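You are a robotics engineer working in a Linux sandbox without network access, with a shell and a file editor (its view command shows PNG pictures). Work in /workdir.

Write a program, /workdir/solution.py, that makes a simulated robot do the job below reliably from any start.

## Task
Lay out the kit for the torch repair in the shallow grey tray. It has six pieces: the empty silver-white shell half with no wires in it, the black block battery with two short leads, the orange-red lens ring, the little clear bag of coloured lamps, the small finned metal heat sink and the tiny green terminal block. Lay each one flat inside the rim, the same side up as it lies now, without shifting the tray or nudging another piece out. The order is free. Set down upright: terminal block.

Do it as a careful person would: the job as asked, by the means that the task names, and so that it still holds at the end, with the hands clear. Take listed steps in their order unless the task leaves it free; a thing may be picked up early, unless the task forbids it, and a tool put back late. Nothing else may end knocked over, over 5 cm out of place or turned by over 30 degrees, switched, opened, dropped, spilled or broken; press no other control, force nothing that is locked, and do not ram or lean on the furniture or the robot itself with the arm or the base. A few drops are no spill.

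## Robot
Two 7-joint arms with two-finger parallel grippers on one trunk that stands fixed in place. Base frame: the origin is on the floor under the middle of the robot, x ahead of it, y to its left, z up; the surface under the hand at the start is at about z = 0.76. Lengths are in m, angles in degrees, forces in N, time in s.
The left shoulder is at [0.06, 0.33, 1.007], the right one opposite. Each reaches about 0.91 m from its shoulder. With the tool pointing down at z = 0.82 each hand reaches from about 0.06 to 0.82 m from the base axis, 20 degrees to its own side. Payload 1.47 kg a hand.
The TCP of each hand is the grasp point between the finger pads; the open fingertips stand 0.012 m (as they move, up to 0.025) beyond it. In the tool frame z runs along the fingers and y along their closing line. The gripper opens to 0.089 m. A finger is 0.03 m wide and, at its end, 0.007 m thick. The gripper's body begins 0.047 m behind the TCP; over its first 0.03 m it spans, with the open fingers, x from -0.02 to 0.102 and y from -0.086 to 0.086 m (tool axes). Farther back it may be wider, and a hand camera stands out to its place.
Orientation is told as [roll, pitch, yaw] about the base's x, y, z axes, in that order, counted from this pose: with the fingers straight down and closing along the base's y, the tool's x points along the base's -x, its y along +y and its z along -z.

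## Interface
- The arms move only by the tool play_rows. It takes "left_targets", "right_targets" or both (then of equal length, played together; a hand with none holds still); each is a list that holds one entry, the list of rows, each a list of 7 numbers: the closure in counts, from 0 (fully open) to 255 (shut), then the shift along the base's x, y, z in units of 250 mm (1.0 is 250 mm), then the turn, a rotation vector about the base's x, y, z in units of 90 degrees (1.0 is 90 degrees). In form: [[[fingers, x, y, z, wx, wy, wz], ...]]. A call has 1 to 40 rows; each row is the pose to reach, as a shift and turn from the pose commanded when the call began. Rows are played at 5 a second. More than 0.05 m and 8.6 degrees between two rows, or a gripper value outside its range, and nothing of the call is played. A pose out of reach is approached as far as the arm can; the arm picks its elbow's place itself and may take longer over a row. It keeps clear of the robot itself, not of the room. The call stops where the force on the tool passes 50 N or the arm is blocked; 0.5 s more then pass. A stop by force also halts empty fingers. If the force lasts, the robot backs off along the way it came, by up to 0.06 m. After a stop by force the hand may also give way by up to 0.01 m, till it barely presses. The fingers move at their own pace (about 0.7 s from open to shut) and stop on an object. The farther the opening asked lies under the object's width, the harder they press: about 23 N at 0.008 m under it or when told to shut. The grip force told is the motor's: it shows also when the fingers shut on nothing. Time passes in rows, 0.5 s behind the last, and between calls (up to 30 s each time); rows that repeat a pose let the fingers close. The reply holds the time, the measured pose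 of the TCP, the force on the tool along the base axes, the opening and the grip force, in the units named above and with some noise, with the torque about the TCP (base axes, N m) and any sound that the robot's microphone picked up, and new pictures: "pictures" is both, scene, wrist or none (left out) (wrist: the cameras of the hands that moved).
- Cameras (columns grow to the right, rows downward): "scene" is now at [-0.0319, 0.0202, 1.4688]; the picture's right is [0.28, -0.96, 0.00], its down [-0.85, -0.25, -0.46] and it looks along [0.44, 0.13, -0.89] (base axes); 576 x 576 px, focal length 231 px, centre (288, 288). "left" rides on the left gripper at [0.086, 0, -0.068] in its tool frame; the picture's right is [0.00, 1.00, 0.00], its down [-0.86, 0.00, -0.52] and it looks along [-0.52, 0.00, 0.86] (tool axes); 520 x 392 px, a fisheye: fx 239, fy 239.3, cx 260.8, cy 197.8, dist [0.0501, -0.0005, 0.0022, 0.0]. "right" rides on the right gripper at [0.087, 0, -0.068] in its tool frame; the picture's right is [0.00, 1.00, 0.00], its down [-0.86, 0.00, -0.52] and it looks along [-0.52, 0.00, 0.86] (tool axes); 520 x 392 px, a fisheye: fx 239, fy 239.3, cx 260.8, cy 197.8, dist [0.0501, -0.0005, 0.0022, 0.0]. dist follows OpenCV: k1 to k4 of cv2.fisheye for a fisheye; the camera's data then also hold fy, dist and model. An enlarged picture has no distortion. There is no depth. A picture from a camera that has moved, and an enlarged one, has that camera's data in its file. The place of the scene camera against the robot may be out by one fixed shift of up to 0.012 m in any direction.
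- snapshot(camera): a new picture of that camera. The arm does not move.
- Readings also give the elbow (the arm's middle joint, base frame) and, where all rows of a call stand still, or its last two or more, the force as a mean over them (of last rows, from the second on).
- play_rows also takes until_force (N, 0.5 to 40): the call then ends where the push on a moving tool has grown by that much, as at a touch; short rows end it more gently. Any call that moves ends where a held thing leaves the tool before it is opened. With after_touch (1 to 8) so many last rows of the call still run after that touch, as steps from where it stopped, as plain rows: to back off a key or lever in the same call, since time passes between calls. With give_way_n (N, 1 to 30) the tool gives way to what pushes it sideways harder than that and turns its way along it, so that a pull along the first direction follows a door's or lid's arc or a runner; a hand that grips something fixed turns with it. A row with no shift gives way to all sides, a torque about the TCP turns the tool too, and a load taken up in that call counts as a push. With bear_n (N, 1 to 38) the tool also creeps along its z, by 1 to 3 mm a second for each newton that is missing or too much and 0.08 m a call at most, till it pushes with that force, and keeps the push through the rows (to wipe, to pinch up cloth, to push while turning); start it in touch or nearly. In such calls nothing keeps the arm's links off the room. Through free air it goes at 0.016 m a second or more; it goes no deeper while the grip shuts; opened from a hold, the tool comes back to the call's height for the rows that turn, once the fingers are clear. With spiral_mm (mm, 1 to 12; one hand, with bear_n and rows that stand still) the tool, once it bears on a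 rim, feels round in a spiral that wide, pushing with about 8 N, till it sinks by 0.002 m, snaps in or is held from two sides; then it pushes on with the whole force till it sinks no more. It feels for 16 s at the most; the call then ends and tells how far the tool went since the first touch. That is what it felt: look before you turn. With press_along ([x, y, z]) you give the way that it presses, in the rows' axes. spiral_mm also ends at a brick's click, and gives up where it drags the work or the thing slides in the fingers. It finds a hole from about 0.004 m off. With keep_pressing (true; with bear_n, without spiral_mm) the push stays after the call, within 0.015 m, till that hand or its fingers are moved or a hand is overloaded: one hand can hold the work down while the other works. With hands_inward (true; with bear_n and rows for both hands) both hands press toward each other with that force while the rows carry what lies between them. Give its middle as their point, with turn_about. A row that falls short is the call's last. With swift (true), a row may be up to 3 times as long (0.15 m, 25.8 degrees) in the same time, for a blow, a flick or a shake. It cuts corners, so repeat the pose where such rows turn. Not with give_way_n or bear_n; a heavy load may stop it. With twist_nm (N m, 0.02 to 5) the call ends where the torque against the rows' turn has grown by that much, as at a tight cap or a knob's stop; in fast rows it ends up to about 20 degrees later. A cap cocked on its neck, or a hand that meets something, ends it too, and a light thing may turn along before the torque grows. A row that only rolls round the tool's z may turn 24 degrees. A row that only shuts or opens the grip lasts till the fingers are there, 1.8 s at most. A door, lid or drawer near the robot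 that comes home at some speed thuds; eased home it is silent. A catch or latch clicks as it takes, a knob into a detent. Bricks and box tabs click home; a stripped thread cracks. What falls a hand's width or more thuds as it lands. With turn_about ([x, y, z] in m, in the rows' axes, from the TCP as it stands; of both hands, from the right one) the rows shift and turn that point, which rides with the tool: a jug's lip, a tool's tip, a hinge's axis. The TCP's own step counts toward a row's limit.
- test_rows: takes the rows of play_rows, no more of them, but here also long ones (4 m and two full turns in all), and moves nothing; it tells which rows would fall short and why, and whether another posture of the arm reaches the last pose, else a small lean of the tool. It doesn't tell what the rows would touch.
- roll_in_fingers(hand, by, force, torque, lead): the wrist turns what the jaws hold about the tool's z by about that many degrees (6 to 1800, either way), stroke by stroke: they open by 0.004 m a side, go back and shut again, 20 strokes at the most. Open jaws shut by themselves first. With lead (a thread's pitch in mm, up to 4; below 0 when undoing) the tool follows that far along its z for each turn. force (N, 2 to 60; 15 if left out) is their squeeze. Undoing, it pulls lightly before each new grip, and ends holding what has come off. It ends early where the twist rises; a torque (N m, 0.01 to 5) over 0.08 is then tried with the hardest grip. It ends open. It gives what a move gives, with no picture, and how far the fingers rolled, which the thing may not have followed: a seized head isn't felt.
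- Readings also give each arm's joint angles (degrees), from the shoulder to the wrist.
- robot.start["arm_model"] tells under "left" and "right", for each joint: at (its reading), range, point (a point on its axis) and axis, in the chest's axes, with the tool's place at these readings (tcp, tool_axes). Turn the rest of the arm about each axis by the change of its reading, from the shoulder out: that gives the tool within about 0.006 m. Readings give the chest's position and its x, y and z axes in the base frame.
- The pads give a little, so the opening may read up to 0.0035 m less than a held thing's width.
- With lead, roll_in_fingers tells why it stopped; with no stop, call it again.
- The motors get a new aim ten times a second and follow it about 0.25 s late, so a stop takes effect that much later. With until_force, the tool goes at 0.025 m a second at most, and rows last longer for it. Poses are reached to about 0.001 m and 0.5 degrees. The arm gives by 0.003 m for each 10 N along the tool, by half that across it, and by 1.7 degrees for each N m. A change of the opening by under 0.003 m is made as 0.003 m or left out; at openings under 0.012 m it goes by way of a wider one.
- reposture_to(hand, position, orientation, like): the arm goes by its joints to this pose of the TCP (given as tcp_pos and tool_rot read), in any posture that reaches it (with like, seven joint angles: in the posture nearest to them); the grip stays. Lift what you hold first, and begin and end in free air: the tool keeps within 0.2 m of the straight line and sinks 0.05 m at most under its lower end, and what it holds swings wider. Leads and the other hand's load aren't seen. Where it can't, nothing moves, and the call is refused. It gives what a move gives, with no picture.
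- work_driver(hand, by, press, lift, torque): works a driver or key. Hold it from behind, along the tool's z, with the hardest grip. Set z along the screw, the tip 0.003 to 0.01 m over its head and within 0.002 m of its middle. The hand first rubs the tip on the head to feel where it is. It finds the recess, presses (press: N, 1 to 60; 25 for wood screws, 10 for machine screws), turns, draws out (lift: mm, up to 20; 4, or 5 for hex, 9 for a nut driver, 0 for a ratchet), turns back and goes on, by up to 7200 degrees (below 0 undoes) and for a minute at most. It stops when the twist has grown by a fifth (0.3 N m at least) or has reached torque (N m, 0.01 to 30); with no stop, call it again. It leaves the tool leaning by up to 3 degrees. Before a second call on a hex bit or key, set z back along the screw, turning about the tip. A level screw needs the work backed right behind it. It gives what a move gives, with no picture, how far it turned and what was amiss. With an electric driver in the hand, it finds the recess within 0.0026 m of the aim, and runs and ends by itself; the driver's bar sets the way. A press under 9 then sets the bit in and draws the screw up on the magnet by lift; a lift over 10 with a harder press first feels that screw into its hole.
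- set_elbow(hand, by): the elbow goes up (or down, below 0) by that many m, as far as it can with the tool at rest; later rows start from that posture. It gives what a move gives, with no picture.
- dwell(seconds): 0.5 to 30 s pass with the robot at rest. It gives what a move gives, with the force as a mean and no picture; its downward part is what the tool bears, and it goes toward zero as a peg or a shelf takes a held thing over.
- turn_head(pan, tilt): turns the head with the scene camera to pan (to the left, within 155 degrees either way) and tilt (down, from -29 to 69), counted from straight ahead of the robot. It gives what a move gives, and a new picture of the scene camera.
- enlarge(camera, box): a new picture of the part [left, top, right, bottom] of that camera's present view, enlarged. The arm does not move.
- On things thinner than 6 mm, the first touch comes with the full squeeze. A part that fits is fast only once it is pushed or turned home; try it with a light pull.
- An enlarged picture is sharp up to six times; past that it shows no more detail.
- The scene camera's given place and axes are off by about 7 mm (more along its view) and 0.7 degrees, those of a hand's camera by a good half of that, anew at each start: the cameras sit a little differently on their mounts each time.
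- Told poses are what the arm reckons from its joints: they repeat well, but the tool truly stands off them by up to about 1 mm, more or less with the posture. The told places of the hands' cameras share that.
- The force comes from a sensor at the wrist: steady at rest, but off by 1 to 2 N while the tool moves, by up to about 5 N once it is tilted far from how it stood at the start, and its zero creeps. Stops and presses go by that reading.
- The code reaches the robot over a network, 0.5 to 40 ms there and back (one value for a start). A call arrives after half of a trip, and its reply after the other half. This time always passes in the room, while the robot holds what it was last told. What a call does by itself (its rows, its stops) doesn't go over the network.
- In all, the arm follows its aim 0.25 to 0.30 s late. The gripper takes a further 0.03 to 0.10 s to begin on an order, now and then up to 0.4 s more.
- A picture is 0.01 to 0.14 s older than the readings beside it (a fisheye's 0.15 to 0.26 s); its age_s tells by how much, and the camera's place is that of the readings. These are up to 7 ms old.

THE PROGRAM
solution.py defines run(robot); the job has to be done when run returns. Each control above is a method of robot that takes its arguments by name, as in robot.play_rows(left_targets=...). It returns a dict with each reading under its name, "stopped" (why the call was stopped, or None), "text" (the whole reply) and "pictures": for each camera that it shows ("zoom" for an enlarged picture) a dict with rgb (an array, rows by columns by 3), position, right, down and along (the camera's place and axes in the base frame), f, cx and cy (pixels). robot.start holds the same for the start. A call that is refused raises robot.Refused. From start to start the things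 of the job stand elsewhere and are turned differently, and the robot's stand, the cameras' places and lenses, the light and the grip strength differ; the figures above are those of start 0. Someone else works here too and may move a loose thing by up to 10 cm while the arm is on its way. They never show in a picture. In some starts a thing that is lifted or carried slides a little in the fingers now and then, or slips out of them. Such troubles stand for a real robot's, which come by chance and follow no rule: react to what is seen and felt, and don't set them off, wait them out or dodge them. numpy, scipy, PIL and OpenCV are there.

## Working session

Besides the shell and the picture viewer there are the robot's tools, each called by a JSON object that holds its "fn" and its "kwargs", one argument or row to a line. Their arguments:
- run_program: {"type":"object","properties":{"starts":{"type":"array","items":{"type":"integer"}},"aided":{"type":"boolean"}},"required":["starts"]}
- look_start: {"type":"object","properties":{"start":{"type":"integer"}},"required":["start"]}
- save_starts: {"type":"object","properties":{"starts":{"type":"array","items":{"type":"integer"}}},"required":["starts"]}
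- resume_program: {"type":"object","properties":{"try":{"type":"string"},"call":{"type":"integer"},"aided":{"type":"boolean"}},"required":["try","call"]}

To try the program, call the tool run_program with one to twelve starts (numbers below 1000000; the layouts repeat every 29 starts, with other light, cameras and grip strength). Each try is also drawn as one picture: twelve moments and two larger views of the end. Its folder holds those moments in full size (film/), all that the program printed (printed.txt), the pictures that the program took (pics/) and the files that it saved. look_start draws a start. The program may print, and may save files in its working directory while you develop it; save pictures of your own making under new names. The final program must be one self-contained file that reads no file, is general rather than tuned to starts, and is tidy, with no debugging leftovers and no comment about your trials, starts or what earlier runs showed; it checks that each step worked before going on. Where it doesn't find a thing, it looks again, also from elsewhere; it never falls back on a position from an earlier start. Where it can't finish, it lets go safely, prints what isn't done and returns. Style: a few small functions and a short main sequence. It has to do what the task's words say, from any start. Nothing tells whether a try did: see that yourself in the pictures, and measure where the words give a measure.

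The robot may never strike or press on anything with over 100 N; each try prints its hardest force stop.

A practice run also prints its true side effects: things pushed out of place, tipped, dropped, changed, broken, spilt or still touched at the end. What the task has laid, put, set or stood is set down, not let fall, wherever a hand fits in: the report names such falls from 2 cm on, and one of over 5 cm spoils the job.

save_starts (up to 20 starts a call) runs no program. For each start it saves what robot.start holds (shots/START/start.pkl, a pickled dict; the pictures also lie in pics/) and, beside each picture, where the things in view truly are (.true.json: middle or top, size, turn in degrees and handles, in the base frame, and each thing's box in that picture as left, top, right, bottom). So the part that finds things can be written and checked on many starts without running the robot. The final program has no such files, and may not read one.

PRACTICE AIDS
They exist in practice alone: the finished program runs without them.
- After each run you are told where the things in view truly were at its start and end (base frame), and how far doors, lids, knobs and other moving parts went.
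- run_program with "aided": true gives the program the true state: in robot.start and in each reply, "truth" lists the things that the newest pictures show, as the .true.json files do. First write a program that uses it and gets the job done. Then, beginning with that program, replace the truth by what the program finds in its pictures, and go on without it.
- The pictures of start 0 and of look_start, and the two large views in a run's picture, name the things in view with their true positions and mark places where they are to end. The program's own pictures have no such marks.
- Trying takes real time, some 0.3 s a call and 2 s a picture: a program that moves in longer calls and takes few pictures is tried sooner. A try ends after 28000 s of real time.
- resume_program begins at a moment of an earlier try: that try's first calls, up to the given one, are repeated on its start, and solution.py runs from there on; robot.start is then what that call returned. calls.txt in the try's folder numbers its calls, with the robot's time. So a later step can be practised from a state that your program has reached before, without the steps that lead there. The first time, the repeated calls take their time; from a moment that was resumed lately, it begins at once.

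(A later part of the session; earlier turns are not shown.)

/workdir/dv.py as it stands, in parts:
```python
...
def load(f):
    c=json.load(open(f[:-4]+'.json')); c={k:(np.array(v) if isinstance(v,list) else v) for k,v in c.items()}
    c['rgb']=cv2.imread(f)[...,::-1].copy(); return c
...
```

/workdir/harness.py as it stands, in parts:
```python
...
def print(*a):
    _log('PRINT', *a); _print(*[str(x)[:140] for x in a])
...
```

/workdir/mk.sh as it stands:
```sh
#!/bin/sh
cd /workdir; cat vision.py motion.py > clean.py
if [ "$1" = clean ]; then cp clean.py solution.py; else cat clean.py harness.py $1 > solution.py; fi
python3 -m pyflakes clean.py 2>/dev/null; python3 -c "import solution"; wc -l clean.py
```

{"fn": "run_program", "kwargs": {
  "starts": [101,102,103,105,106,107,109,110,111,112]
}}

```text
start 101: the program ran to its end; ended at 242 s after 200 calls; force stops 0; side effects: none; picture: runs/030_start101/film.png
truly, at the start (base frame, m): lens ring middle [0.73, 0.087, 0.765], turned -90.0 degrees; parts tray top [0.289, 0.122, 0.764], turned -85.0 degrees; upper torch shell middle [0.471, 0.424, 0.771], turned -150.0 degrees; torch battery middle [0.384, -0.246, 0.77], turned 14.0 degrees; small parts bag middle [0.276, -0.055, 0.766], turned -93.0 degrees; used heat sink middle [0.261, -0.146, 0.766], turned 87.0 degrees; terminal block middle [0.463, -0.308, 0.766], turned 57.0 degrees; stylus middle [0.52, -0.051, 0.764], turned 75.0 degrees; block battery middle [0.505, -0.229, 0.768], turned 82.0 degrees; parts tray middle [0.289, 0.122, 0.772], turned -85.0 degrees; circuit board middle [0.605, -0.145, 0.767], turned -84.0 degrees; torch reflector middle [0.611, 0.093, 0.777], turned -58.0 degrees; red probe middle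 [0.562, -0.266, 0.765], turned 90.0 degrees; red clip jaw middle [0.63, 0.171, 0.767], turned to -0.0 degrees (shut 0.0, open 14.0); phone middle [0.601, 0.286, 0.764], turned -78.0 degrees; glass fuse middle [0.506, -0.31, 0.763], turned -75.0 degrees
truly, at the end (base frame, m): lens ring middle [0.322, 0.119, 0.769], turned -73.0 degrees; parts tray top [0.29, 0.12, 0.764], turned -85.0 degrees; upper torch shell middle [0.279, 0.174, 0.775], turned -175.0 degrees; torch battery middle [0.277, 0.074, 0.774], turned 5.0 degrees; small parts bag middle [0.256, 0.114, 0.77], turned -85.0 degrees; used heat sink middle [0.308, 0.05, 0.77], turned -175.0 degrees; terminal block middle [0.344, 0.064, 0.77], turned 4.0 degrees; torch tail cap middle [0.57, 0.57, 0.844], turned -90.0 degrees; pocket torch switch middle [0.555, 0.57, 0.802], slid to -0.0 (shut 0.0, open 0.006); pocket torch middle [0.57, 0.57, 0.798], turned -90.0 degrees; screw jar lid middle [0.66, -0.77, 0.979], turned -90.0 degrees; red probe lead middle [0.557, -0.448, 0.766]; screw jar middle [0.66, -0.77, 0.939], turned -90.0 degrees; cell tester sliding contact middle [0.59, 0.745, 0.79], slid to 0.0 (shut 0.0, open 0.012); treble knob middle [0.549, 0.402, 0.771], turned to 50.0 degrees (shut -135.0, open 135.0); cell tester middle [0.61, 0.705, 0.776], turned -90.0 degrees
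truly, parts that move: red clip jaw turns from 0 (shut) to 14 (open) degrees: -0 at the start, -0 to -0 on the way, -0 at the end; pocket torch switch slides from 0 (shut) to 6 (open) mm: -0 at the start, -0 to -0 on the way, -0 at the end; cell tester sliding contact slides from 0 (shut) to 12 (open) mm: 0 at the start, 0 to 0 on the way, 0 at the end; treble knob turns from -135 (shut) to 135 (open) degrees: 50 at the start, 50 to 50 on the way, 50 at the end; bass knob turns from -135 (shut) to 135 (open) degrees: -0 at the start, -0 to -0 on the way, -0 at the end; volume knob turns from 0 (shut) to 270 (open) degrees: 70 at the start, 70 to 70 on the way, 70 at the end; phone power button slides from 0 (shut) to 0 (open) mm: -0 at the start, -0 to -0 on the way, -0 at the end; phone volume down button slides from 0 (shut) to 0 (open) mm: -0 at the start, -0 to -0 on the way, -0 at the end
All six pieces lie in the tray.

start 102: the program ran to its end; ended at 251 s after 204 calls; force stops 0; side effects: none; picture: runs/030_start102/film.png
truly, at the start (base frame, m): lens ring middle [0.73, 0.087, 0.765], turned -90.0 degrees; parts tray top [0.44, 0.11, 0.764], turned -90.0 degrees; upper torch shell middle [0.285, 0.188, 0.771], turned 16.0 degrees; torch battery middle [0.474, -0.068, 0.77], turned -90.0 degrees; small parts bag middle [0.411, -0.255, 0.766], turned -179.0 degrees; used heat sink middle [0.271, 0.045, 0.766], turned 132.0 degrees; terminal block middle [0.328, -0.318, 0.766], turned -137.0 degrees; block battery middle [0.505, -0.229, 0.768], turned 82.0 degrees; parts tray middle [0.44, 0.11, 0.772], turned -90.0 degrees; glass fuse middle [0.506, -0.31, 0.763], turned -75.0 degrees; stylus middle [0.52, -0.051, 0.764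], turned 75.0 degrees; red probe middle [0.562, -0.266, 0.765], turned 90.0 degrees; circuit board middle [0.605, -0.145, 0.767], turned -84.0 degrees; torch reflector middle [0.611, 0.093, 0.777], turned -58.0 degrees; black probe middle [0.612, -0.266, 0.766], turned 90.0 degrees; red clip jaw middle [0.63, 0.171, 0.767], turned to -0.0 degrees (shut 0.0, open 14.0)
truly, at the end (base frame, m): lens ring middle [0.474, 0.106, 0.769], turned -86.0 degrees; parts tray top [0.44, 0.113, 0.764], turned -89.0 degrees; upper torch shell middle [0.434, 0.168, 0.775], turned 1.0 degrees; torch battery middle [0.423, 0.065, 0.774], turned 1.0 degrees; small parts bag middle [0.406, 0.108, 0.77], turned -89.0 degrees; used heat sink middle [0.453, 0.041, 0.77], turned -178.0 degrees; terminal block middle [0.491, 0.054, 0.77], turned -179.0 degrees; torch tail cap middle [0.57, 0.57, 0.844], turned -90.0 degrees; pocket torch switch middle [0.555, 0.57, 0.802], slid to -0.0 (shut 0.0, open 0.006); pocket torch middle [0.57, 0.57, 0.798], turned -90.0 degrees; screw jar lid middle [0.66, -0.77, 0.979], turned -90.0 degrees; red probe lead middle [0.557, -0.448, 0.766]; screw jar middle [0.66, -0.77, 0.939], turned -90.0 degrees; cell tester sliding contact middle [0.59, 0.745, 0.79], slid to 0.0 (shut 0.0, open 0.012); treble knob middle [0.549, 0.402, 0.771], turned to 50.0 degrees (shut -135.0, open 135.0); cell tester middle [0.61, 0.705, 0.776], turned -90.0 degrees
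truly, parts that move: red clip jaw turns from 0 (shut) to 14 (open) degrees: -0 at the start, -0 to -0 on the way, -0 at the end; pocket torch switch slides from 0 (shut) to 6 (open) mm: -0 at the start, -0 to -0 on the way, -0 at the end; cell tester sliding contact slides from 0 (shut) to 12 (open) mm: 0 at the start, 0 to 0 on the way, 0 at the end; treble knob turns from -135 (shut) to 135 (open) degrees: 50 at the start, 50 to 50 on the way, 50 at the end; small black clip jaw turns from 0 (shut) to 14 (open) degrees: -0 at the start, -0 to -0 on the way, -0 at the end; volume knob turns from 0 (shut) to 270 (open) degrees: 70 at the start, 70 to 70 on the way, 70 at the end; torch slide switch slides from 0 (shut) to 4 (open) mm: 0 at the start, 0 to 0 on the way, 0 at the end; bass knob turns from -135 (shut) to 135 (open) degrees: -0 at the start, -0 to -0 on the way, -0 at the end
All six pieces lie in the tray.

start 103: the program ran to its end; ended at 246 s after 200 calls; force stops 0; side effects: none; picture: runs/030_start103/film.png
truly, at the start (base frame, m): lens ring middle [0.73, -0.013, 0.765], turned -90.0 degrees; parts tray top [0.333, 0.022, 0.764], turned 4.0 degrees; upper torch shell middle [0.451, 0.273, 0.771], turned 118.0 degrees; torch battery middle [0.338, -0.324, 0.77], turned 150.0 degrees; small parts bag middle [0.348, -0.143, 0.766], turned -127.0 degrees; used heat sink middle [0.297, -0.406, 0.766], turned -55.0 degrees; terminal block middle [0.406, -0.237, 0.766], turned -8.0 degrees; block battery middle [0.505, -0.329, 0.768], turned 82.0 degrees; red probe middle [0.562, -0.366, 0.765], turned 90.0 degrees; glass fuse middle [0.506, -0.41, 0.763], turned -75.0 degrees; circuit board middle [0.605, -0.245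, 0.767], turned -84.0 degrees; parts tray middle [0.333, 0.022, 0.772], turned 4.0 degrees; black probe middle [0.612, -0.366, 0.766], turned 90.0 degrees; phone middle [0.601, 0.186, 0.764], turned -78.0 degrees; volume knob middle [0.558, 0.264, 0.771], turned to 70.0 degrees (shut 0.0, open 270.0); bass knob middle [0.554, 0.283, 0.771], turned to -0.0 degrees (shut -135.0, open 135.0)
truly, at the end (base frame, m): lens ring middle [0.327, -0.01, 0.769], turned -30.0 degrees; parts tray top [0.332, 0.022, 0.764], turned 3.0 degrees; upper torch shell middle [0.384, 0.028, 0.775], turned 93.0 degrees; torch battery middle [0.286, 0.038, 0.774], turned -87.0 degrees; small parts bag middle [0.328, 0.057, 0.77], turned -177.0 degrees; used heat sink middle [0.262, 0.006, 0.77], turned -87.0 degrees; terminal block middle [0.273, -0.029, 0.77], turned 93.0 degrees; torch tail cap middle [0.57, 0.47, 0.844], turned -90.0 degrees; pocket torch switch middle [0.555, 0.47, 0.802], slid to -0.0 (shut 0.0, open 0.006); sponge middle [0.37, 0.85, 0.776]; red probe lead middle [0.557, -0.548, 0.766]; cell tester sliding contact middle [0.59, 0.645, 0.79], slid to 0.0 (shut 0.0, open 0.012); glass fuse middle [0.506, -0.41, 0.763], turned -75.0 degrees; pocket torch middle [0.57, 0.47, 0.798], turned -90.0 degrees; rechargeable cell middle [0.555, 0.742, 0.771], turned -91.0 degrees; cell tester middle [0.61, 0.605, 0.776], turned -90.0 degrees
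truly, parts that move: volume knob turns from 0 (shut) to 270 (open) degrees: 70 at the start, 70 to 70 on the way, 70 at the end; bass knob turns from -135 (shut) to 135 (open) degrees: -0 at the start, -0 to -0 on the way, -0 at the end; pocket torch switch slides from 0 (shut) to 6 (open) mm: -0 at the start, -0 to -0 on the way, -0 at the end; cell tester sliding contact slides from 0 (shut) to 12 (open) mm: 0 at the start, 0 to 0 on the way, 0 at the end; red clip jaw turns from 0 (shut) to 14 (open) degrees: -0 at the start, -0 to -0 on the way, -0 at the end; torch slide switch slides from 0 (shut) to 4 (open) mm: 0 at the start, 0 to 0 on the way, 0 at the end; small black clip jaw turns from 0 (shut) to 14 (open) degrees: -0 at the start, -0 to -0 on the way, -0 at the end; treble knob turns from -135 (shut) to 135 (open) degrees: 50 at the start, 50 to 50 on the way, 50 at the end
All six pieces lie in the tray.

start 105: the program ran to its end; ended at 301 s after 240 calls; force stops 0; side effects: none; picture: runs/030_start105/film.png
truly, at the start (base frame, m): lens ring middle [0.78, 0.037, 0.765], turned -90.0 degrees; parts tray top [0.317, 0.106, 0.764], turned -91.0 degrees; upper torch shell middle [0.433, 0.384, 0.771], turned 50.0 degrees; torch battery middle [0.346, -0.036, 0.77], turned -7.0 degrees; small parts bag middle [0.48, -0.121, 0.766], turned 38.0 degrees; used heat sink middle [0.395, -0.165, 0.766], turned -174.0 degrees; terminal block middle [0.464, -0.295, 0.766], turned 65.0 degrees; stylus middle [0.57, -0.101, 0.764], turned 75.0 degrees; block battery middle [0.555, -0.279, 0.768], turned 82.0 degrees; parts tray middle [0.317, 0.106, 0.772], turned -91.0 degrees; circuit board middle [0.655, -0.195, 0.767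], turned -84.0 degrees; torch reflector middle [0.661, 0.043, 0.777], turned -58.0 degrees; glass fuse middle [0.556, -0.36, 0.763], turned -75.0 degrees; red probe middle [0.612, -0.316, 0.765], turned 90.0 degrees; volume knob middle [0.608, 0.314, 0.771], turned to 70.0 degrees (shut 0.0, open 270.0); bass knob middle [0.604, 0.333, 0.771], turned to -0.0 degrees (shut -135.0, open 135.0)
truly, at the end (base frame, m): lens ring middle [0.352, 0.099, 0.769], turned -77.0 degrees; parts tray top [0.318, 0.106, 0.764], turned -91.0 degrees; upper torch shell middle [0.315, 0.164, 0.775], turned -2.0 degrees; torch battery middle [0.298, 0.06, 0.774], turned -2.0 degrees; small parts bag middle [0.282, 0.104, 0.77], turned 88.0 degrees; used heat sink middle [0.327, 0.033, 0.77], turned 178.0 degrees; terminal block middle [0.364, 0.043, 0.77], turned -2.0 degrees; torch tail cap middle [0.62, 0.52, 0.844], turned -90.0 degrees; pocket torch switch middle [0.605, 0.52, 0.802], slid to -0.0 (shut 0.0, open 0.006); pocket torch middle [0.62, 0.52, 0.798], turned -90.0 degrees; sponge middle [0.42, 0.9, 0.776]; red probe lead middle [0.607, -0.498, 0.766]; cell tester sliding contact middle [0.64, 0.695, 0.79], slid to 0.0 (shut 0.0, open 0.012)
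truly, parts that move: volume knob turns from 0 (shut) to 270 (open) degrees: 70 at the start, 70 to 70 on the way, 70 at the end; bass knob turns from -135 (shut) to 135 (open) degrees: -0 at the start, -0 to -0 on the way, -0 at the end; pocket torch switch slides from 0 (shut) to 6 (open) mm: -0 at the start, -0 to -0 on the way, -0 at the end; cell tester sliding contact slides from 0 (shut) to 12 (open) mm: 0 at the start, 0 to 0 on the way, 0 at the end; red clip jaw turns from 0 (shut) to 14 (open) degrees: -0 at the start, -0 to -0 on the way, -0 at the end; treble knob turns from -135 (shut) to 135 (open) degrees: 50 at the start, 50 to 50 on the way, 50 at the end; phone power button slides from 0 (shut) to 0 (open) mm: -0 at the start, -0 to -0 on the way, -0 at the end; small black clip jaw turns from 0 (shut) to 14 (open) degrees: -0 at the start, -0 to -0 on the way, -0 at the end
Setback with the bag of lamps: stopped in row 4 (right hand): the held thing left the tool; the commanded pose is now the measured one
Setback with the bag of lamps: the bag of lamps is not where it was expected
All six pieces lie in the tray.

start 106: the program ran to its end; ended at 274 s after 233 calls; force stops 0; side effects: none; picture: runs/030_start106/film.png
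truly, at the start (base frame, m): lens ring middle [0.73, 0.087, 0.765], turned -90.0 degrees; parts tray top [0.343, 0.078, 0.764], turned -171.0 degrees; upper torch shell middle [0.354, 0.329, 0.771], turned 152.0 degrees; torch battery middle [0.397, -0.199, 0.77], turned 151.0 degrees; small parts bag middle [0.268, -0.223, 0.766], turned -110.0 degrees; used heat sink middle [0.457, -0.279, 0.766], turned -50.0 degrees; terminal block middle [0.396, -0.067, 0.766], turned -101.0 degrees; block battery middle [0.505, -0.229, 0.768], turned 82.0 degrees; red probe middle [0.562, -0.266, 0.765], turned 90.0 degrees; black probe middle [0.612, -0.266, 0.766], turned 90.0 degrees; circuit board middle [0.605, -0.145, 0.767], turned -84.0 degrees; glass fuse middle [0.506, -0.31, 0.763], turned -75.0 degrees; black probe lead middle [0.643, -0.366, 0.766]; stylus middle [0.52, -0.051, 0.764], turned 75.0 degrees; black probe plug middle [0.661, -0.425, 0.797], turned -90.0 degrees; red probe lead middle [0.557, -0.448, 0.766]
truly, at the end (base frame, m): lens ring middle [0.341, 0.044, 0.769], turned -133.0 degrees; parts tray top [0.345, 0.078, 0.764], turned -171.0 degrees; upper torch shell middle [0.392, 0.093, 0.775], turned 99.0 degrees; torch battery middle [0.293, 0.092, 0.774], turned -81.0 degrees; small parts bag middle [0.334, 0.112, 0.77], turned -171.0 degrees; used heat sink middle [0.273, 0.055, 0.77], turned -80.0 degrees; terminal block middle [0.29, 0.02, 0.77], turned -81.0 degrees; torch tail cap middle [0.57, 0.57, 0.844], turned -90.0 degrees; pocket torch middle [0.57, 0.57, 0.798], turned -90.0 degrees; red probe lead middle [0.557, -0.448, 0.766]; screw jar middle [0.66, -0.77, 0.939], turned -90.0 degrees; cell tester sliding contact middle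 [0.59, 0.745, 0.79], slid to 0.0 (shut 0.0, open 0.012); treble knob middle [0.549, 0.402, 0.771], turned to 50.0 degrees (shut -135.0, open 135.0); cell tester middle [0.61, 0.705, 0.776], turned -90.0 degrees; bass knob middle [0.554, 0.383, 0.771], turned to -0.0 degrees (shut -135.0, open 135.0)
truly, parts that move: pocket torch switch slides from 0 (shut) to 6 (open) mm: -0 at the start, -0 to -0 on the way, -0 at the end; cell tester sliding contact slides from 0 (shut) to 12 (open) mm: 0 at the start, 0 to 0 on the way, 0 at the end; treble knob turns from -135 (shut) to 135 (open) degrees: 50 at the start, 50 to 50 on the way, 50 at the end; bass knob turns from -135 (shut) to 135 (open) degrees: -0 at the start, -0 to -0 on the way, -0 at the end; red clip jaw turns from 0 (shut) to 14 (open) degrees: -0 at the start, -0 to -0 on the way, -0 at the end; volume knob turns from 0 (shut) to 270 (open) degrees: 70 at the start, 70 to 70 on the way, 70 at the end; torch slide switch slides from 0 (shut) to 4 (open) mm: 0 at the start, 0 to 0 on the way, 0 at the end
Setback with the battery: the battery is not where it was expected
All six pieces lie in the tray.

start 107: the program ran to its end; ended at 263 s after 209 calls; force stops 0; side effects: none; picture: runs/030_start107/film.png
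truly, at the start (base frame, m): lens ring middle [0.73, 0.037, 0.765], turned -90.0 degrees; parts tray top [0.371, 0.175, 0.764], turned 70.0 degrees; upper torch shell middle [0.364, 0.414, 0.771], turned 104.0 degrees; torch battery middle [0.427, -0.098, 0.77], turned 42.0 degrees; small parts bag middle [0.272, -0.3, 0.766], turned -41.0 degrees; used heat sink middle [0.351, -0.35, 0.766], turned 167.0 degrees; terminal block middle [0.42, -0.351, 0.766], turned -45.0 degrees; parts tray middle [0.371, 0.175, 0.772], turned 70.0 degrees; block battery middle [0.505, -0.279, 0.768], turned 82.0 degrees; stylus middle [0.52, -0.101, 0.764], turned 75.0 degrees; circuit board middle [0.605, -0.195, 0.767], turned -84.0 degrees; glass fuse middle [0.506, -0.36, 0.763], turned -75.0 degrees; volume knob middle [0.558, 0.314, 0.771], turned to 70.0 degrees (shut 0.0, open 270.0); red probe middle [0.562, -0.316, 0.765], turned 90.0 degrees; bass knob middle [0.554, 0.333, 0.771], turned to -0.0 degrees (shut -135.0, open 135.0); phone middle [0.601, 0.236, 0.764], turned -78.0 degrees
truly, at the end (base frame, m): lens ring middle [0.399, 0.159, 0.769], turned -96.0 degrees; parts tray top [0.371, 0.174, 0.764], turned 70.0 degrees; upper torch shell middle [0.386, 0.227, 0.775], turned 160.0 degrees; torch battery middle [0.338, 0.139, 0.774], turned -20.0 degrees; small parts bag middle [0.339, 0.185, 0.77], turned 70.0 degrees; used heat sink middle [0.356, 0.103, 0.77], turned 160.0 degrees; terminal block middle [0.396, 0.102, 0.77], turned -20.0 degrees; torch tail cap middle [0.57, 0.52, 0.844], turned -90.0 degrees; pocket torch switch middle [0.555, 0.52, 0.802], slid to -0.0 (shut 0.0, open 0.006); pocket torch middle [0.57, 0.52, 0.798], turned -90.0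 degrees; red probe lead middle [0.557, -0.498, 0.766]; cell tester sliding contact middle [0.59, 0.695, 0.79], slid to 0.0 (shut 0.0, open 0.012); sponge middle [0.37, 0.9, 0.776]; cell tester middle [0.61, 0.655, 0.776], turned -90.0 degrees; glass fuse middle [0.506, -0.36, 0.763], turned -75.0 degrees; rechargeable cell middle [0.555, 0.792, 0.771], turned -91.0 degrees
truly, parts that move: volume knob turns from 0 (shut) to 270 (open) degrees: 70 at the start, 70 to 70 on the way, 70 at the end; bass knob turns from -135 (shut) to 135 (open) degrees: -0 at the start, -0 to -0 on the way, -0 at the end; pocket torch switch slides from 0 (shut) to 6 (open) mm: -0 at the start, -0 to -0 on the way, -0 at the end; cell tester sliding contact slides from 0 (shut) to 12 (open) mm: 0 at the start, 0 to 0 on the way, 0 at the end; treble knob turns from -135 (shut) to 135 (open) degrees: 50 at the start, 50 to 50 on the way, 50 at the end; red clip jaw turns from 0 (shut) to 14 (open) degrees: -0 at the start, -0 to -0 on the way, -0 at the end; phone power button slides from 0 (shut) to 0 (open) mm: -0 at the start, -0 to -0 on the way, -0 at the end; multimeter dial turns from -60 (shut) to 60 (open) degrees: -60 at the start, -60 to -60 on the way, -60 at the end
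All six pieces lie in the tray.

start 109: the program ran to its end; ended at 331 s after 257 calls; force stops 0; side effects: none; picture: runs/030_start109/film.png
truly, at the start (base frame, m): lens ring middle [0.73, 0.087, 0.765], turned -90.0 degrees; parts tray top [0.351, 0.072, 0.764], turned 83.0 degrees; upper torch shell middle [0.426, 0.355, 0.771], turned 68.0 degrees; torch battery middle [0.482, 0.076, 0.77], turned 9.0 degrees; small parts bag middle [0.236, -0.168, 0.766], turned -94.0 degrees; used heat sink middle [0.265, -0.112, 0.766], turned 125.0 degrees; terminal block middle [0.354, -0.209, 0.766], turned 114.0 degrees; parts tray middle [0.351, 0.072, 0.772], turned 83.0 degrees; block battery middle [0.505, -0.229, 0.768], turned 82.0 degrees; torch reflector middle [0.611, 0.093, 0.777], turned -58.0 degrees; glass fuse middle [0.506, -0.31, 0.763], turned -75.0 degrees; phone middle [0.601, 0.286, 0.764], turned -78.0 degrees; red clip jaw middle [0.63, 0.171, 0.767], turned to -0.0 degrees (shut 0.0, open 14.0); stylus middle [0.52, -0.051, 0.764], turned 75.0 degrees; red probe middle [0.562, -0.266, 0.765], turned 90.0 degrees; volume knob middle [0.558, 0.364, 0.771], turned to 70.0 degrees (shut 0.0, open 270.0)
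truly, at the end (base frame, m): lens ring middle [0.386, 0.064, 0.769], turned -98.0 degrees; parts tray top [0.351, 0.071, 0.764], turned 83.0 degrees; upper torch shell middle [0.355, 0.132, 0.775], turned -7.0 degrees; torch battery middle [0.329, 0.03, 0.774], turned -7.0 degrees; small parts bag middle [0.318, 0.074, 0.77], turned -97.0 degrees; used heat sink middle [0.355, -0.002, 0.77], turned 173.0 degrees; terminal block middle [0.393, 0.004, 0.77], turned 172.0 degrees; torch tail cap middle [0.57, 0.57, 0.844], turned -90.0 degrees; pocket torch switch middle [0.555, 0.57, 0.802], slid to -0.0 (shut 0.0, open 0.006); pocket torch middle [0.57, 0.57, 0.798], turned -90.0 degrees; screw jar lid middle [0.66, -0.77, 0.979], turned -90.0 degrees; red probe lead middle [0.557, -0.448, 0.766]; screw jar middle [0.66, -0.77, 0.939], turned -90.0 degrees; cell tester sliding contact middle [0.59, 0.745, 0.79], slid to 0.0 (shut 0.0, open 0.012); treble knob middle [0.549, 0.402, 0.771], turned to 50.0 degrees (shut -135.0, open 135.0); cell tester middle [0.61, 0.705, 0.776], turned -90.0 degrees
truly, parts that move: red clip jaw turns from 0 (shut) to 14 (open) degrees: -0 at the start, -0 to -0 on the way, -0 at the end; volume knob turns from 0 (shut) to 270 (open) degrees: 70 at the start, 70 to 70 on the way, 70 at the end; pocket torch switch slides from 0 (shut) to 6 (open) mm: -0 at the start, -0 to -0 on the way, -0 at the end; cell tester sliding contact slides from 0 (shut) to 12 (open) mm: 0 at the start, 0 to 0 on the way, 0 at the end; treble knob turns from -135 (shut) to 135 (open) degrees: 50 at the start, 50 to 50 on the way, 50 at the end; bass knob turns from -135 (shut) to 135 (open) degrees: -0 at the start, -0 to -0 on the way, -0 at the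 end; torch slide switch slides from 0 (shut) to 4 (open) mm: 0 at the start, 0 to 0 on the way, 0 at the end; phone volume down button slides from 0 (shut) to 0 (open) mm: -0 at the start, -0 to -0 on the way, -0 at the end
Setback with the terminal block: stopped in row 6 (right hand): the held thing left the tool; the commanded pose is now the measured one
All six pieces lie in the tray.

start 110: the program ran to its end; ended at 249 s after 201 calls; force stops 0; side effects: none; picture: runs/030_start110/film.png
truly, at the start (base frame, m): lens ring middle [0.78, 0.087, 0.765], turned -90.0 degrees; parts tray top [0.382, 0.104, 0.764], turned 50.0 degrees; upper torch shell middle [0.351, 0.393, 0.771], turned 56.0 degrees; torch battery middle [0.322, -0.092, 0.77], turned -50.0 degrees; small parts bag middle [0.333, -0.261, 0.766], turned 34.0 degrees; used heat sink middle [0.44, -0.09, 0.766], turned 106.0 degrees; terminal block middle [0.268, -0.157, 0.766], turned -141.0 degrees; stylus middle [0.57, -0.051, 0.764], turned 75.0 degrees; block battery middle [0.555, -0.229, 0.768], turned 82.0 degrees; parts tray middle [0.382, 0.104, 0.772], turned 50.0 degrees; volume knob middle [0.608, 0.364, 0.771], turned to 70.0 degrees (shut 0.0, open 270.0); phone middle [0.651, 0.286, 0.764], turned -78.0 degrees; bass knob middle [0.604, 0.383, 0.771], turned to -0.0 degrees (shut -135.0, open 135.0); circuit board middle [0.655, -0.145, 0.767], turned -84.0 degrees; treble knob middle [0.599, 0.402, 0.771], turned to 50.0 degrees (shut -135.0, open 135.0); red clip jaw middle [0.68, 0.171, 0.767], turned to -0.0 degrees (shut 0.0, open 14.0)
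truly, at the end (base frame, m): lens ring middle [0.405, 0.077, 0.769], turned -117.0 degrees; parts tray top [0.382, 0.104, 0.764], turned 50.0 degrees; upper torch shell middle [0.417, 0.15, 0.775], turned -40.0 degrees; torch battery middle [0.339, 0.08, 0.774], turned -40.0 degrees; small parts bag middle [0.352, 0.124, 0.77], turned 50.0 degrees; used heat sink middle [0.345, 0.04, 0.77], turned 140.0 degrees; terminal block middle [0.38, 0.026, 0.77], turned 140.0 degrees; torch tail cap middle [0.62, 0.57, 0.844], turned -90.0 degrees; pocket torch switch middle [0.605, 0.57, 0.802], slid to -0.0 (shut 0.0, open 0.006); pocket torch middle [0.62, 0.57, 0.798], turned -90.0 degrees; red probe lead middle [0.607, -0.448, 0.766]; screw jar lid middle [0.71, -0.77, 0.979], turned -90.0 degrees
truly, parts that move: volume knob turns from 0 (shut) to 270 (open) degrees: 70 at the start, 70 to 70 on the way, 70 at the end; bass knob turns from -135 (shut) to 135 (open) degrees: -0 at the start, -0 to -0 on the way, -0 at the end; treble knob turns from -135 (shut) to 135 (open) degrees: 50 at the start, 50 to 50 on the way, 50 at the end; red clip jaw turns from 0 (shut) to 14 (open) degrees: -0 at the start, -0 to -0 on the way, -0 at the end; pocket torch switch slides from 0 (shut) to 6 (open) mm: -0 at the start, -0 to -0 on the way, -0 at the end; phone power button slides from 0 (shut) to 0 (open) mm: -0 at the start, -0 to -0 on the way, -0 at the end; torch slide switch slides from 0 (shut) to 4 (open) mm: 0 at the start, 0 to 0 on the way, 0 at the end
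All six pieces lie in the tray.

start 111: the program ran to its end; ended at 245 s after 202 calls; force stops 0; side effects: none; picture: runs/030_start111/film.png
truly, at the start (base frame, m): lens ring middle [0.73, 0.087, 0.765], turned -90.0 degrees; parts tray top [0.44, 0.11, 0.764], turned -90.0 degrees; upper torch shell middle [0.299, 0.454, 0.771], turned -139.0 degrees; torch battery middle [0.307, 0.07, 0.77], turned 57.0 degrees; small parts bag middle [0.448, -0.074, 0.766], turned -131.0 degrees; used heat sink middle [0.346, -0.22, 0.766], turned -128.0 degrees; terminal block middle [0.382, -0.102, 0.766], turned -92.0 degrees; block battery middle [0.505, -0.229, 0.768], turned 82.0 degrees; stylus middle [0.52, -0.051, 0.764], turned 75.0 degrees; circuit board middle [0.605, -0.145, 0.767], turned -84.0 degrees; red probe middle [0.562, -0.266, 0.765], turned 90.0 degrees; glass fuse middle [0.506, -0.31, 0.763], turned -75.0 degrees; black probe middle [0.612, -0.266, 0.766], turned 90.0 degrees; parts tray middle [0.44, 0.11, 0.772], turned -90.0 degrees; torch reflector middle [0.611, 0.093, 0.777], turned -58.0 degrees; phone middle [0.601, 0.286, 0.764], turned -78.0 degrees
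truly, at the end (base frame, m): lens ring middle [0.473, 0.104, 0.769], turned -87.0 degrees; parts tray top [0.441, 0.113, 0.764], turned -90.0 degrees; upper torch shell middle [0.435, 0.164, 0.775], turned 180.0 degrees; torch battery middle [0.42, 0.064, 0.778], turned 0.0 degrees; small parts bag middle [0.404, 0.108, 0.77], turned -90.0 degrees; used heat sink middle [0.453, 0.041, 0.77], turned 0.0 degrees; terminal block middle [0.489, 0.053, 0.77], turned 180.0 degrees; torch tail cap middle [0.57, 0.57, 0.844], turned -90.0 degrees; pocket torch switch middle [0.555, 0.57, 0.802], slid to -0.0 (shut 0.0, open 0.006); pocket torch middle [0.57, 0.57, 0.798], turned -90.0 degrees; screw jar lid middle [0.66, -0.77, 0.979], turned -90.0 degrees; red probe lead middle [0.557, -0.448, 0.766]; screw jar middle [0.66, -0.77, 0.939], turned -90.0 degrees; cell tester sliding contact middle [0.59, 0.745, 0.79], slid to 0.0 (shut 0.0, open 0.012); treble knob middle [0.549, 0.402, 0.771], turned to 50.0 degrees (shut -135.0, open 135.0); cell tester middle [0.61, 0.705, 0.776], turned -90.0 degrees
truly, parts that move: cell tester sliding contact slides from 0 (shut) to 12 (open) mm: 0 at the start, 0 to 0 on the way, 0 at the end; treble knob turns from -135 (shut) to 135 (open) degrees: 50 at the start, 50 to 50 on the way, 50 at the end; bass knob turns from -135 (shut) to 135 (open) degrees: -0 at the start, -0 to -0 on the way, -0 at the end; volume knob turns from 0 (shut) to 270 (open) degrees: 70 at the start, 70 to 70 on the way, 70 at the end; pocket torch switch slides from 0 (shut) to 6 (open) mm: -0 at the start, -0 to -0 on the way, -0 at the end; red clip jaw turns from 0 (shut) to 14 (open) degrees: -0 at the start, -0 to -0 on the way, -0 at the end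; small black clip jaw turns from 0 (shut) to 14 (open) degrees: -0 at the start, -0 to -0 on the way, -0 at the end; torch slide switch slides from 0 (shut) to 4 (open) mm: 0 at the start, 0 to 0 on the way, 0 at the end
All six pieces lie in the tray.

start 112: the program ran to its end; ended at 262 s after 216 calls; force stops 0; side effects: none; picture: runs/030_start112/film.png
truly, at the start (base frame, m): lens ring middle [0.78, 0.087, 0.765], turned -90.0 degrees; parts tray top [0.344, 0.121, 0.764], turned 95.0 degrees; upper torch shell middle [0.317, 0.336, 0.771], turned 122.0 degrees; torch battery middle [0.326, -0.17, 0.77], turned 72.0 degrees; small parts bag middle [0.462, -0.287, 0.766], turned -94.0 degrees; used heat sink middle [0.465, -0.239, 0.766], turned 56.0 degrees; terminal block middle [0.285, -0.11, 0.766], turned 32.0 degrees; parts tray middle [0.344, 0.121, 0.772], turned 95.0 degrees; block battery middle [0.555, -0.229, 0.768], turned 82.0 degrees; glass fuse middle [0.556, -0.31, 0.763], turned -75.0 degrees; stylus middle [0.57, -0.051, 0.764], turned 75.0 degrees; red probe middle [0.612, -0.266, 0.765], turned 90.0 degrees; circuit board middle [0.655, -0.145, 0.767], turned -84.0 degrees; torch reflector middle [0.661, 0.093, 0.777], turned -58.0 degrees; black probe middle [0.662, -0.266, 0.766], turned 90.0 degrees; phone middle [0.651, 0.286, 0.764], turned -78.0 degrees
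truly, at the end (base frame, m): lens ring middle [0.379, 0.117, 0.769], turned -85.0 degrees; parts tray top [0.343, 0.125, 0.764], turned 96.0 degrees; upper torch shell middle [0.335, 0.174, 0.775], turned -174.0 degrees; torch battery middle [0.333, 0.072, 0.778], turned 6.0 degrees; small parts bag middle [0.309, 0.115, 0.77], turned -84.0 degrees; used heat sink middle [0.363, 0.054, 0.77], turned -174.0 degrees; terminal block middle [0.4, 0.067, 0.77], turned 3.0 degrees; torch tail cap middle [0.62, 0.57, 0.844], turned -90.0 degrees; pocket torch switch middle [0.605, 0.57, 0.802], slid to -0.0 (shut 0.0, open 0.006); pocket torch middle [0.62, 0.57, 0.798], turned -90.0 degrees; red probe lead middle [0.607, -0.448, 0.766]; screw jar lid middle [0.71, -0.77, 0.979], turned -90.0 degrees
truly, parts that move: pocket torch switch slides from 0 (shut) to 6 (open) mm: -0 at the start, -0 to -0 on the way, -0 at the end; red clip jaw turns from 0 (shut) to 14 (open) degrees: -0 at the start, -0 to -0 on the way, -0 at the end; volume knob turns from 0 (shut) to 270 (open) degrees: 70 at the start, 70 to 70 on the way, 70 at the end; bass knob turns from -135 (shut) to 135 (open) degrees: -0 at the start, -0 to -0 on the way, -0 at the end; treble knob turns from -135 (shut) to 135 (open) degrees: 50 at the start, 50 to 50 on the way, 50 at the end; phone power button slides from 0 (shut) to 0 (open) mm: -0 at the start, -0 to -0 on the way, -0 at the end; torch slide switch slides from 0 (shut) to 4 (open) mm: 0 at the start, 0 to 0 on the way, 0 at the end
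Setback with the battery: the battery is not where it was expected
All six pieces lie in the tray.
```

```bash
cd /workdir && ls runs/030_start111/pics | tail -8; ls runs/030_start112/pics | tail -6; cat pv.py; ls runs/030_start111/film
```

```text
215_left.json
215_left.png
216_zoom.json
216_zoom.png
230_left.json
230_left.png
231_zoom.json
231_zoom.png
230_zoom.json
230_zoom.png
245_left.json
245_left.png
246_zoom.json
246_zoom.png
import sys,glob,os,cv2,numpy as np
from dv import tile
def groups(run):
    g={}
    for f in sorted(glob.glob(run+'/pics/*.png')): g.setdefault(os.path.basename(f).split('_')[0],[]).append(f)
    return [g[k] for k in sorted(g,key=int)]
if __name__=='__main__':
    ims=[]
    for a in sys.argv[1:]:
        r,ns=a.split(':'); G=groups('runs/'+r)
        for n in ns.split(','):
            im=cv2.resize(cv2.imread(G[int(n)][0]),(520,520)); cv2.putText(im,r+':'+n,(5,15),0,.5,(0,255,255),1); ims.append(im)
    cv2.imwrite('v/p.png',tile(ims,min(3,len(ims))))
00_0s.png
01_28s.png
02_43s.png
03_60s.png
04_76s.png
05_93s.png
06_105s.png
07_127s.png
08_149s.png
09_175s.png
10_207s.png
11_245s.png
```

```bash
cd /workdir && python3 - <<'E'
import cv2,numpy as np,glob
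ims=[]
for s in (111,112,102):
    f=sorted(glob.glob(f'runs/030_start{s}/pics/*_zoom.png'))[-1]
    im=cv2.imread(f); print(f,im.shape); im=cv2.resize(im,(640,640),interpolation=cv2.INTER_CUBIC); cv2.putText(im,str(s),(5,20),0,.7,(0,255,255),2); ims.append(im)
cv2.imwrite('v/p.png',np.hstack(ims))
E
```

```text
runs/030_start111/pics/231_zoom.png (520, 520, 3)
runs/030_start112/pics/246_zoom.png (520, 520, 3)
runs/030_start102/pics/232_zoom.png (520, 520, 3)
```

View /workdir/v/p.png

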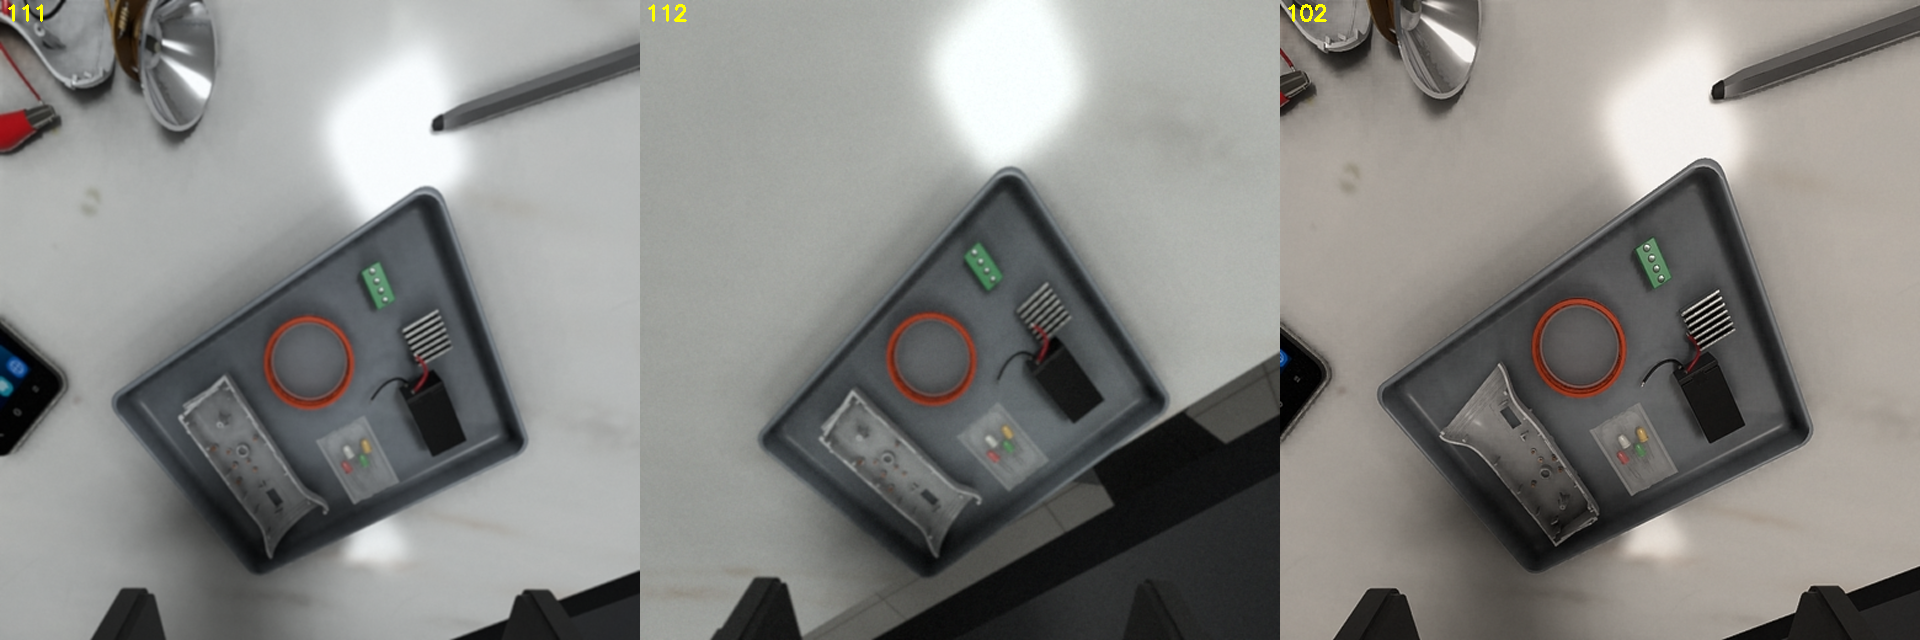

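```bash
cd /workdir && ./mk.sh && python3 - <<'E'
import pickle,glob,json
r=pickle.load(open('runs/029_start27/rec.pkl','rb'))
for k,t in r[0]['truth'].items(): print(k,{a:b for a,b in t.items() if a not in('box',)})
E
```

```text
758 clean.py
lens ring {'name': 'lens ring', 'centre': [0.73, 0.037, 0.765], 'size': [0.051, 0.049, 0.011], 'yaw': -90.0, 'tilt': 0, 'foot_top_z': [0.76, 0.771]}
shell half {'name': 'upper torch shell', 'centre': [0.261, 0.267, 0.771], 'size': [0.115, 0.053, 0.023], 'yaw': -153.0, 'tilt': 0, 'foot_top_z': [0.76, 0.783]}
battery {'name': 'torch battery', 'centre': [0.44, -0.149, 0.77], 'size': [0.058, 0.041, 0.02], 'yaw': 59.0, 'tilt': 0, 'foot_top_z': [0.76, 0.78]}
bag of lamps {'name': 'small parts bag', 'centre': [0.442, -0.344, 0.766], 'size': [0.034, 0.052, 0.012], 'yaw': 12.0, 'tilt': 0, 'foot_top_z': [0.76, 0.772]}
heat sink {'name': 'used heat sink', 'centre': [0.237, -0.249, 0.766], 'size': [0.022, 0.02, 0.013], 'yaw': -128.0, 'tilt': 0, 'foot_top_z': [0.76, 0.773]}
terminal block {'name': 'terminal block', 'centre': [0.454, -0.289, 0.766], 'size': [0.02, 0.01, 0.013], 'yaw': 82.0, 'tilt': 0, 'foot_top_z': [0.76, 0.773]}
```

{"fn": "run_program", "kwargs": {
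  "starts": [111,112],
  "aided": true
}}

```text
start 111: the program ran to its end; ended at 247 s after 202 calls; force stops 1, the hardest at 50 N; side effects: none; picture: runs/031_start111/film.png
truly, at the start (base frame, m): lens ring middle [0.73, 0.087, 0.765], turned -90.0 degrees; parts tray top [0.44, 0.11, 0.764], turned -90.0 degrees; upper torch shell middle [0.299, 0.454, 0.771], turned -139.0 degrees; torch battery middle [0.307, 0.07, 0.77], turned 57.0 degrees; small parts bag middle [0.448, -0.074, 0.766], turned -131.0 degrees; used heat sink middle [0.346, -0.22, 0.766], turned -128.0 degrees; terminal block middle [0.382, -0.102, 0.766], turned -92.0 degrees; block battery middle [0.505, -0.229, 0.768], turned 82.0 degrees; stylus middle [0.52, -0.051, 0.764], turned 75.0 degrees; circuit board middle [0.605, -0.145, 0.767], turned -84.0 degrees; red probe middle [0.562, -0.266, 0.765], turned 90.0 degrees; glass fuse middle [0.506, -0.31, 0.763], turned -75.0 degrees; black probe middle [0.612, -0.266, 0.766], turned 90.0 degrees; parts tray middle [0.44, 0.11, 0.772], turned -90.0 degrees; torch reflector middle [0.611, 0.093, 0.777], turned -58.0 degrees; phone middle [0.601, 0.286, 0.764], turned -78.0 degrees
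truly, at the end (base frame, m): lens ring middle [0.472, 0.105, 0.769], turned -87.0 degrees; parts tray top [0.44, 0.112, 0.764], turned -90.0 degrees; upper torch shell middle [0.433, 0.164, 0.775], turned 180.0 degrees; torch battery middle [0.42, 0.065, 0.774], turned 0.0 degrees; small parts bag middle [0.403, 0.108, 0.77], turned -91.0 degrees; used heat sink middle [0.451, 0.04, 0.77], turned 1.0 degrees; terminal block middle [0.488, 0.052, 0.77], turned -180.0 degrees; torch tail cap middle [0.57, 0.57, 0.844], turned -90.0 degrees; pocket torch switch middle [0.555, 0.57, 0.802], slid to -0.0 (shut 0.0, open 0.006); pocket torch middle [0.57, 0.57, 0.798], turned -90.0 degrees; screw jar lid middle [0.66, -0.77, 0.979], turned -90.0 degrees; red probe lead middle [0.557, -0.448, 0.766]; screw jar middle [0.66, -0.77, 0.939], turned -90.0 degrees; cell tester sliding contact middle [0.59, 0.745, 0.79], slid to 0.0 (shut 0.0, open 0.012); treble knob middle [0.549, 0.402, 0.771], turned to 50.0 degrees (shut -135.0, open 135.0); cell tester middle [0.61, 0.705, 0.776], turned -90.0 degrees
truly, parts that move: cell tester sliding contact slides from 0 (shut) to 12 (open) mm: 0 at the start, 0 to 0 on the way, 0 at the end; treble knob turns from -135 (shut) to 135 (open) degrees: 50 at the start, 50 to 50 on the way, 50 at the end; bass knob turns from -135 (shut) to 135 (open) degrees: -0 at the start, -0 to -0 on the way, -0 at the end; volume knob turns from 0 (shut) to 270 (open) degrees: 70 at the start, 70 to 70 on the way, 70 at the end; pocket torch switch slides from 0 (shut) to 6 (open) mm: -0 at the start, -0 to -0 on the way, -0 at the end; red clip jaw turns from 0 (shut) to 14 (open) degrees: -0 at the start, -0 to -0 on the way, -0 at the end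; small black clip jaw turns from 0 (shut) to 14 (open) degrees: -0 at the start, -0 to -0 on the way, -0 at the end; torch slide switch slides from 0 (shut) to 4 (open) mm: 0 at the start, 0 to 0 on the way, 0 at the end
All six pieces lie in the tray.

start 112: the program ran to its end; ended at 251 s after 203 calls; force stops 0; side effects: none; picture: runs/031_start112/film.png
truly, at the start (base frame, m): lens ring middle [0.78, 0.087, 0.765], turned -90.0 degrees; parts tray top [0.344, 0.121, 0.764], turned 95.0 degrees; upper torch shell middle [0.317, 0.336, 0.771], turned 122.0 degrees; torch battery middle [0.326, -0.17, 0.77], turned 72.0 degrees; small parts bag middle [0.462, -0.287, 0.766], turned -94.0 degrees; used heat sink middle [0.465, -0.239, 0.766], turned 56.0 degrees; terminal block middle [0.285, -0.11, 0.766], turned 32.0 degrees; parts tray middle [0.344, 0.121, 0.772], turned 95.0 degrees; block battery middle [0.555, -0.229, 0.768], turned 82.0 degrees; glass fuse middle [0.556, -0.31, 0.763], turned -75.0 degrees; stylus middle [0.57, -0.051, 0.764], turned 75.0 degrees; red probe middle [0.612, -0.266, 0.765], turned 90.0 degrees; circuit board middle [0.655, -0.145, 0.767], turned -84.0 degrees; torch reflector middle [0.661, 0.093, 0.777], turned -58.0 degrees; black probe middle [0.662, -0.266, 0.766], turned 90.0 degrees; phone middle [0.651, 0.286, 0.764], turned -78.0 degrees
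truly, at the end (base frame, m): lens ring middle [0.378, 0.118, 0.769], turned -85.0 degrees; parts tray top [0.344, 0.124, 0.764], turned 96.0 degrees; upper torch shell middle [0.336, 0.173, 0.775], turned -174.0 degrees; torch battery middle [0.331, 0.074, 0.774], turned 6.0 degrees; small parts bag middle [0.311, 0.114, 0.77], turned -84.0 degrees; used heat sink middle [0.363, 0.052, 0.77], turned -174.0 degrees; terminal block middle [0.401, 0.068, 0.77], turned 6.0 degrees; torch tail cap middle [0.62, 0.57, 0.844], turned -90.0 degrees; pocket torch switch middle [0.605, 0.57, 0.802], slid to -0.0 (shut 0.0, open 0.006); pocket torch middle [0.62, 0.57, 0.798], turned -90.0 degrees; red probe lead middle [0.607, -0.448, 0.766]; screw jar lid middle [0.71, -0.77, 0.979], turned -90.0 degrees
truly, parts that move: pocket torch switch slides from 0 (shut) to 6 (open) mm: -0 at the start, -0 to -0 on the way, -0 at the end; red clip jaw turns from 0 (shut) to 14 (open) degrees: -0 at the start, -0 to -0 on the way, -0 at the end; volume knob turns from 0 (shut) to 270 (open) degrees: 70 at the start, 70 to 70 on the way, 70 at the end; bass knob turns from -135 (shut) to 135 (open) degrees: -0 at the start, -0 to -0 on the way, -0 at the end; treble knob turns from -135 (shut) to 135 (open) degrees: 50 at the start, 50 to 50 on the way, 50 at the end; phone power button slides from 0 (shut) to 0 (open) mm: -0 at the start, -0 to -0 on the way, -0 at the end; torch slide switch slides from 0 (shut) to 4 (open) mm: 0 at the start, 0 to 0 on the way, 0 at the end
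All six pieces lie in the tray.
```

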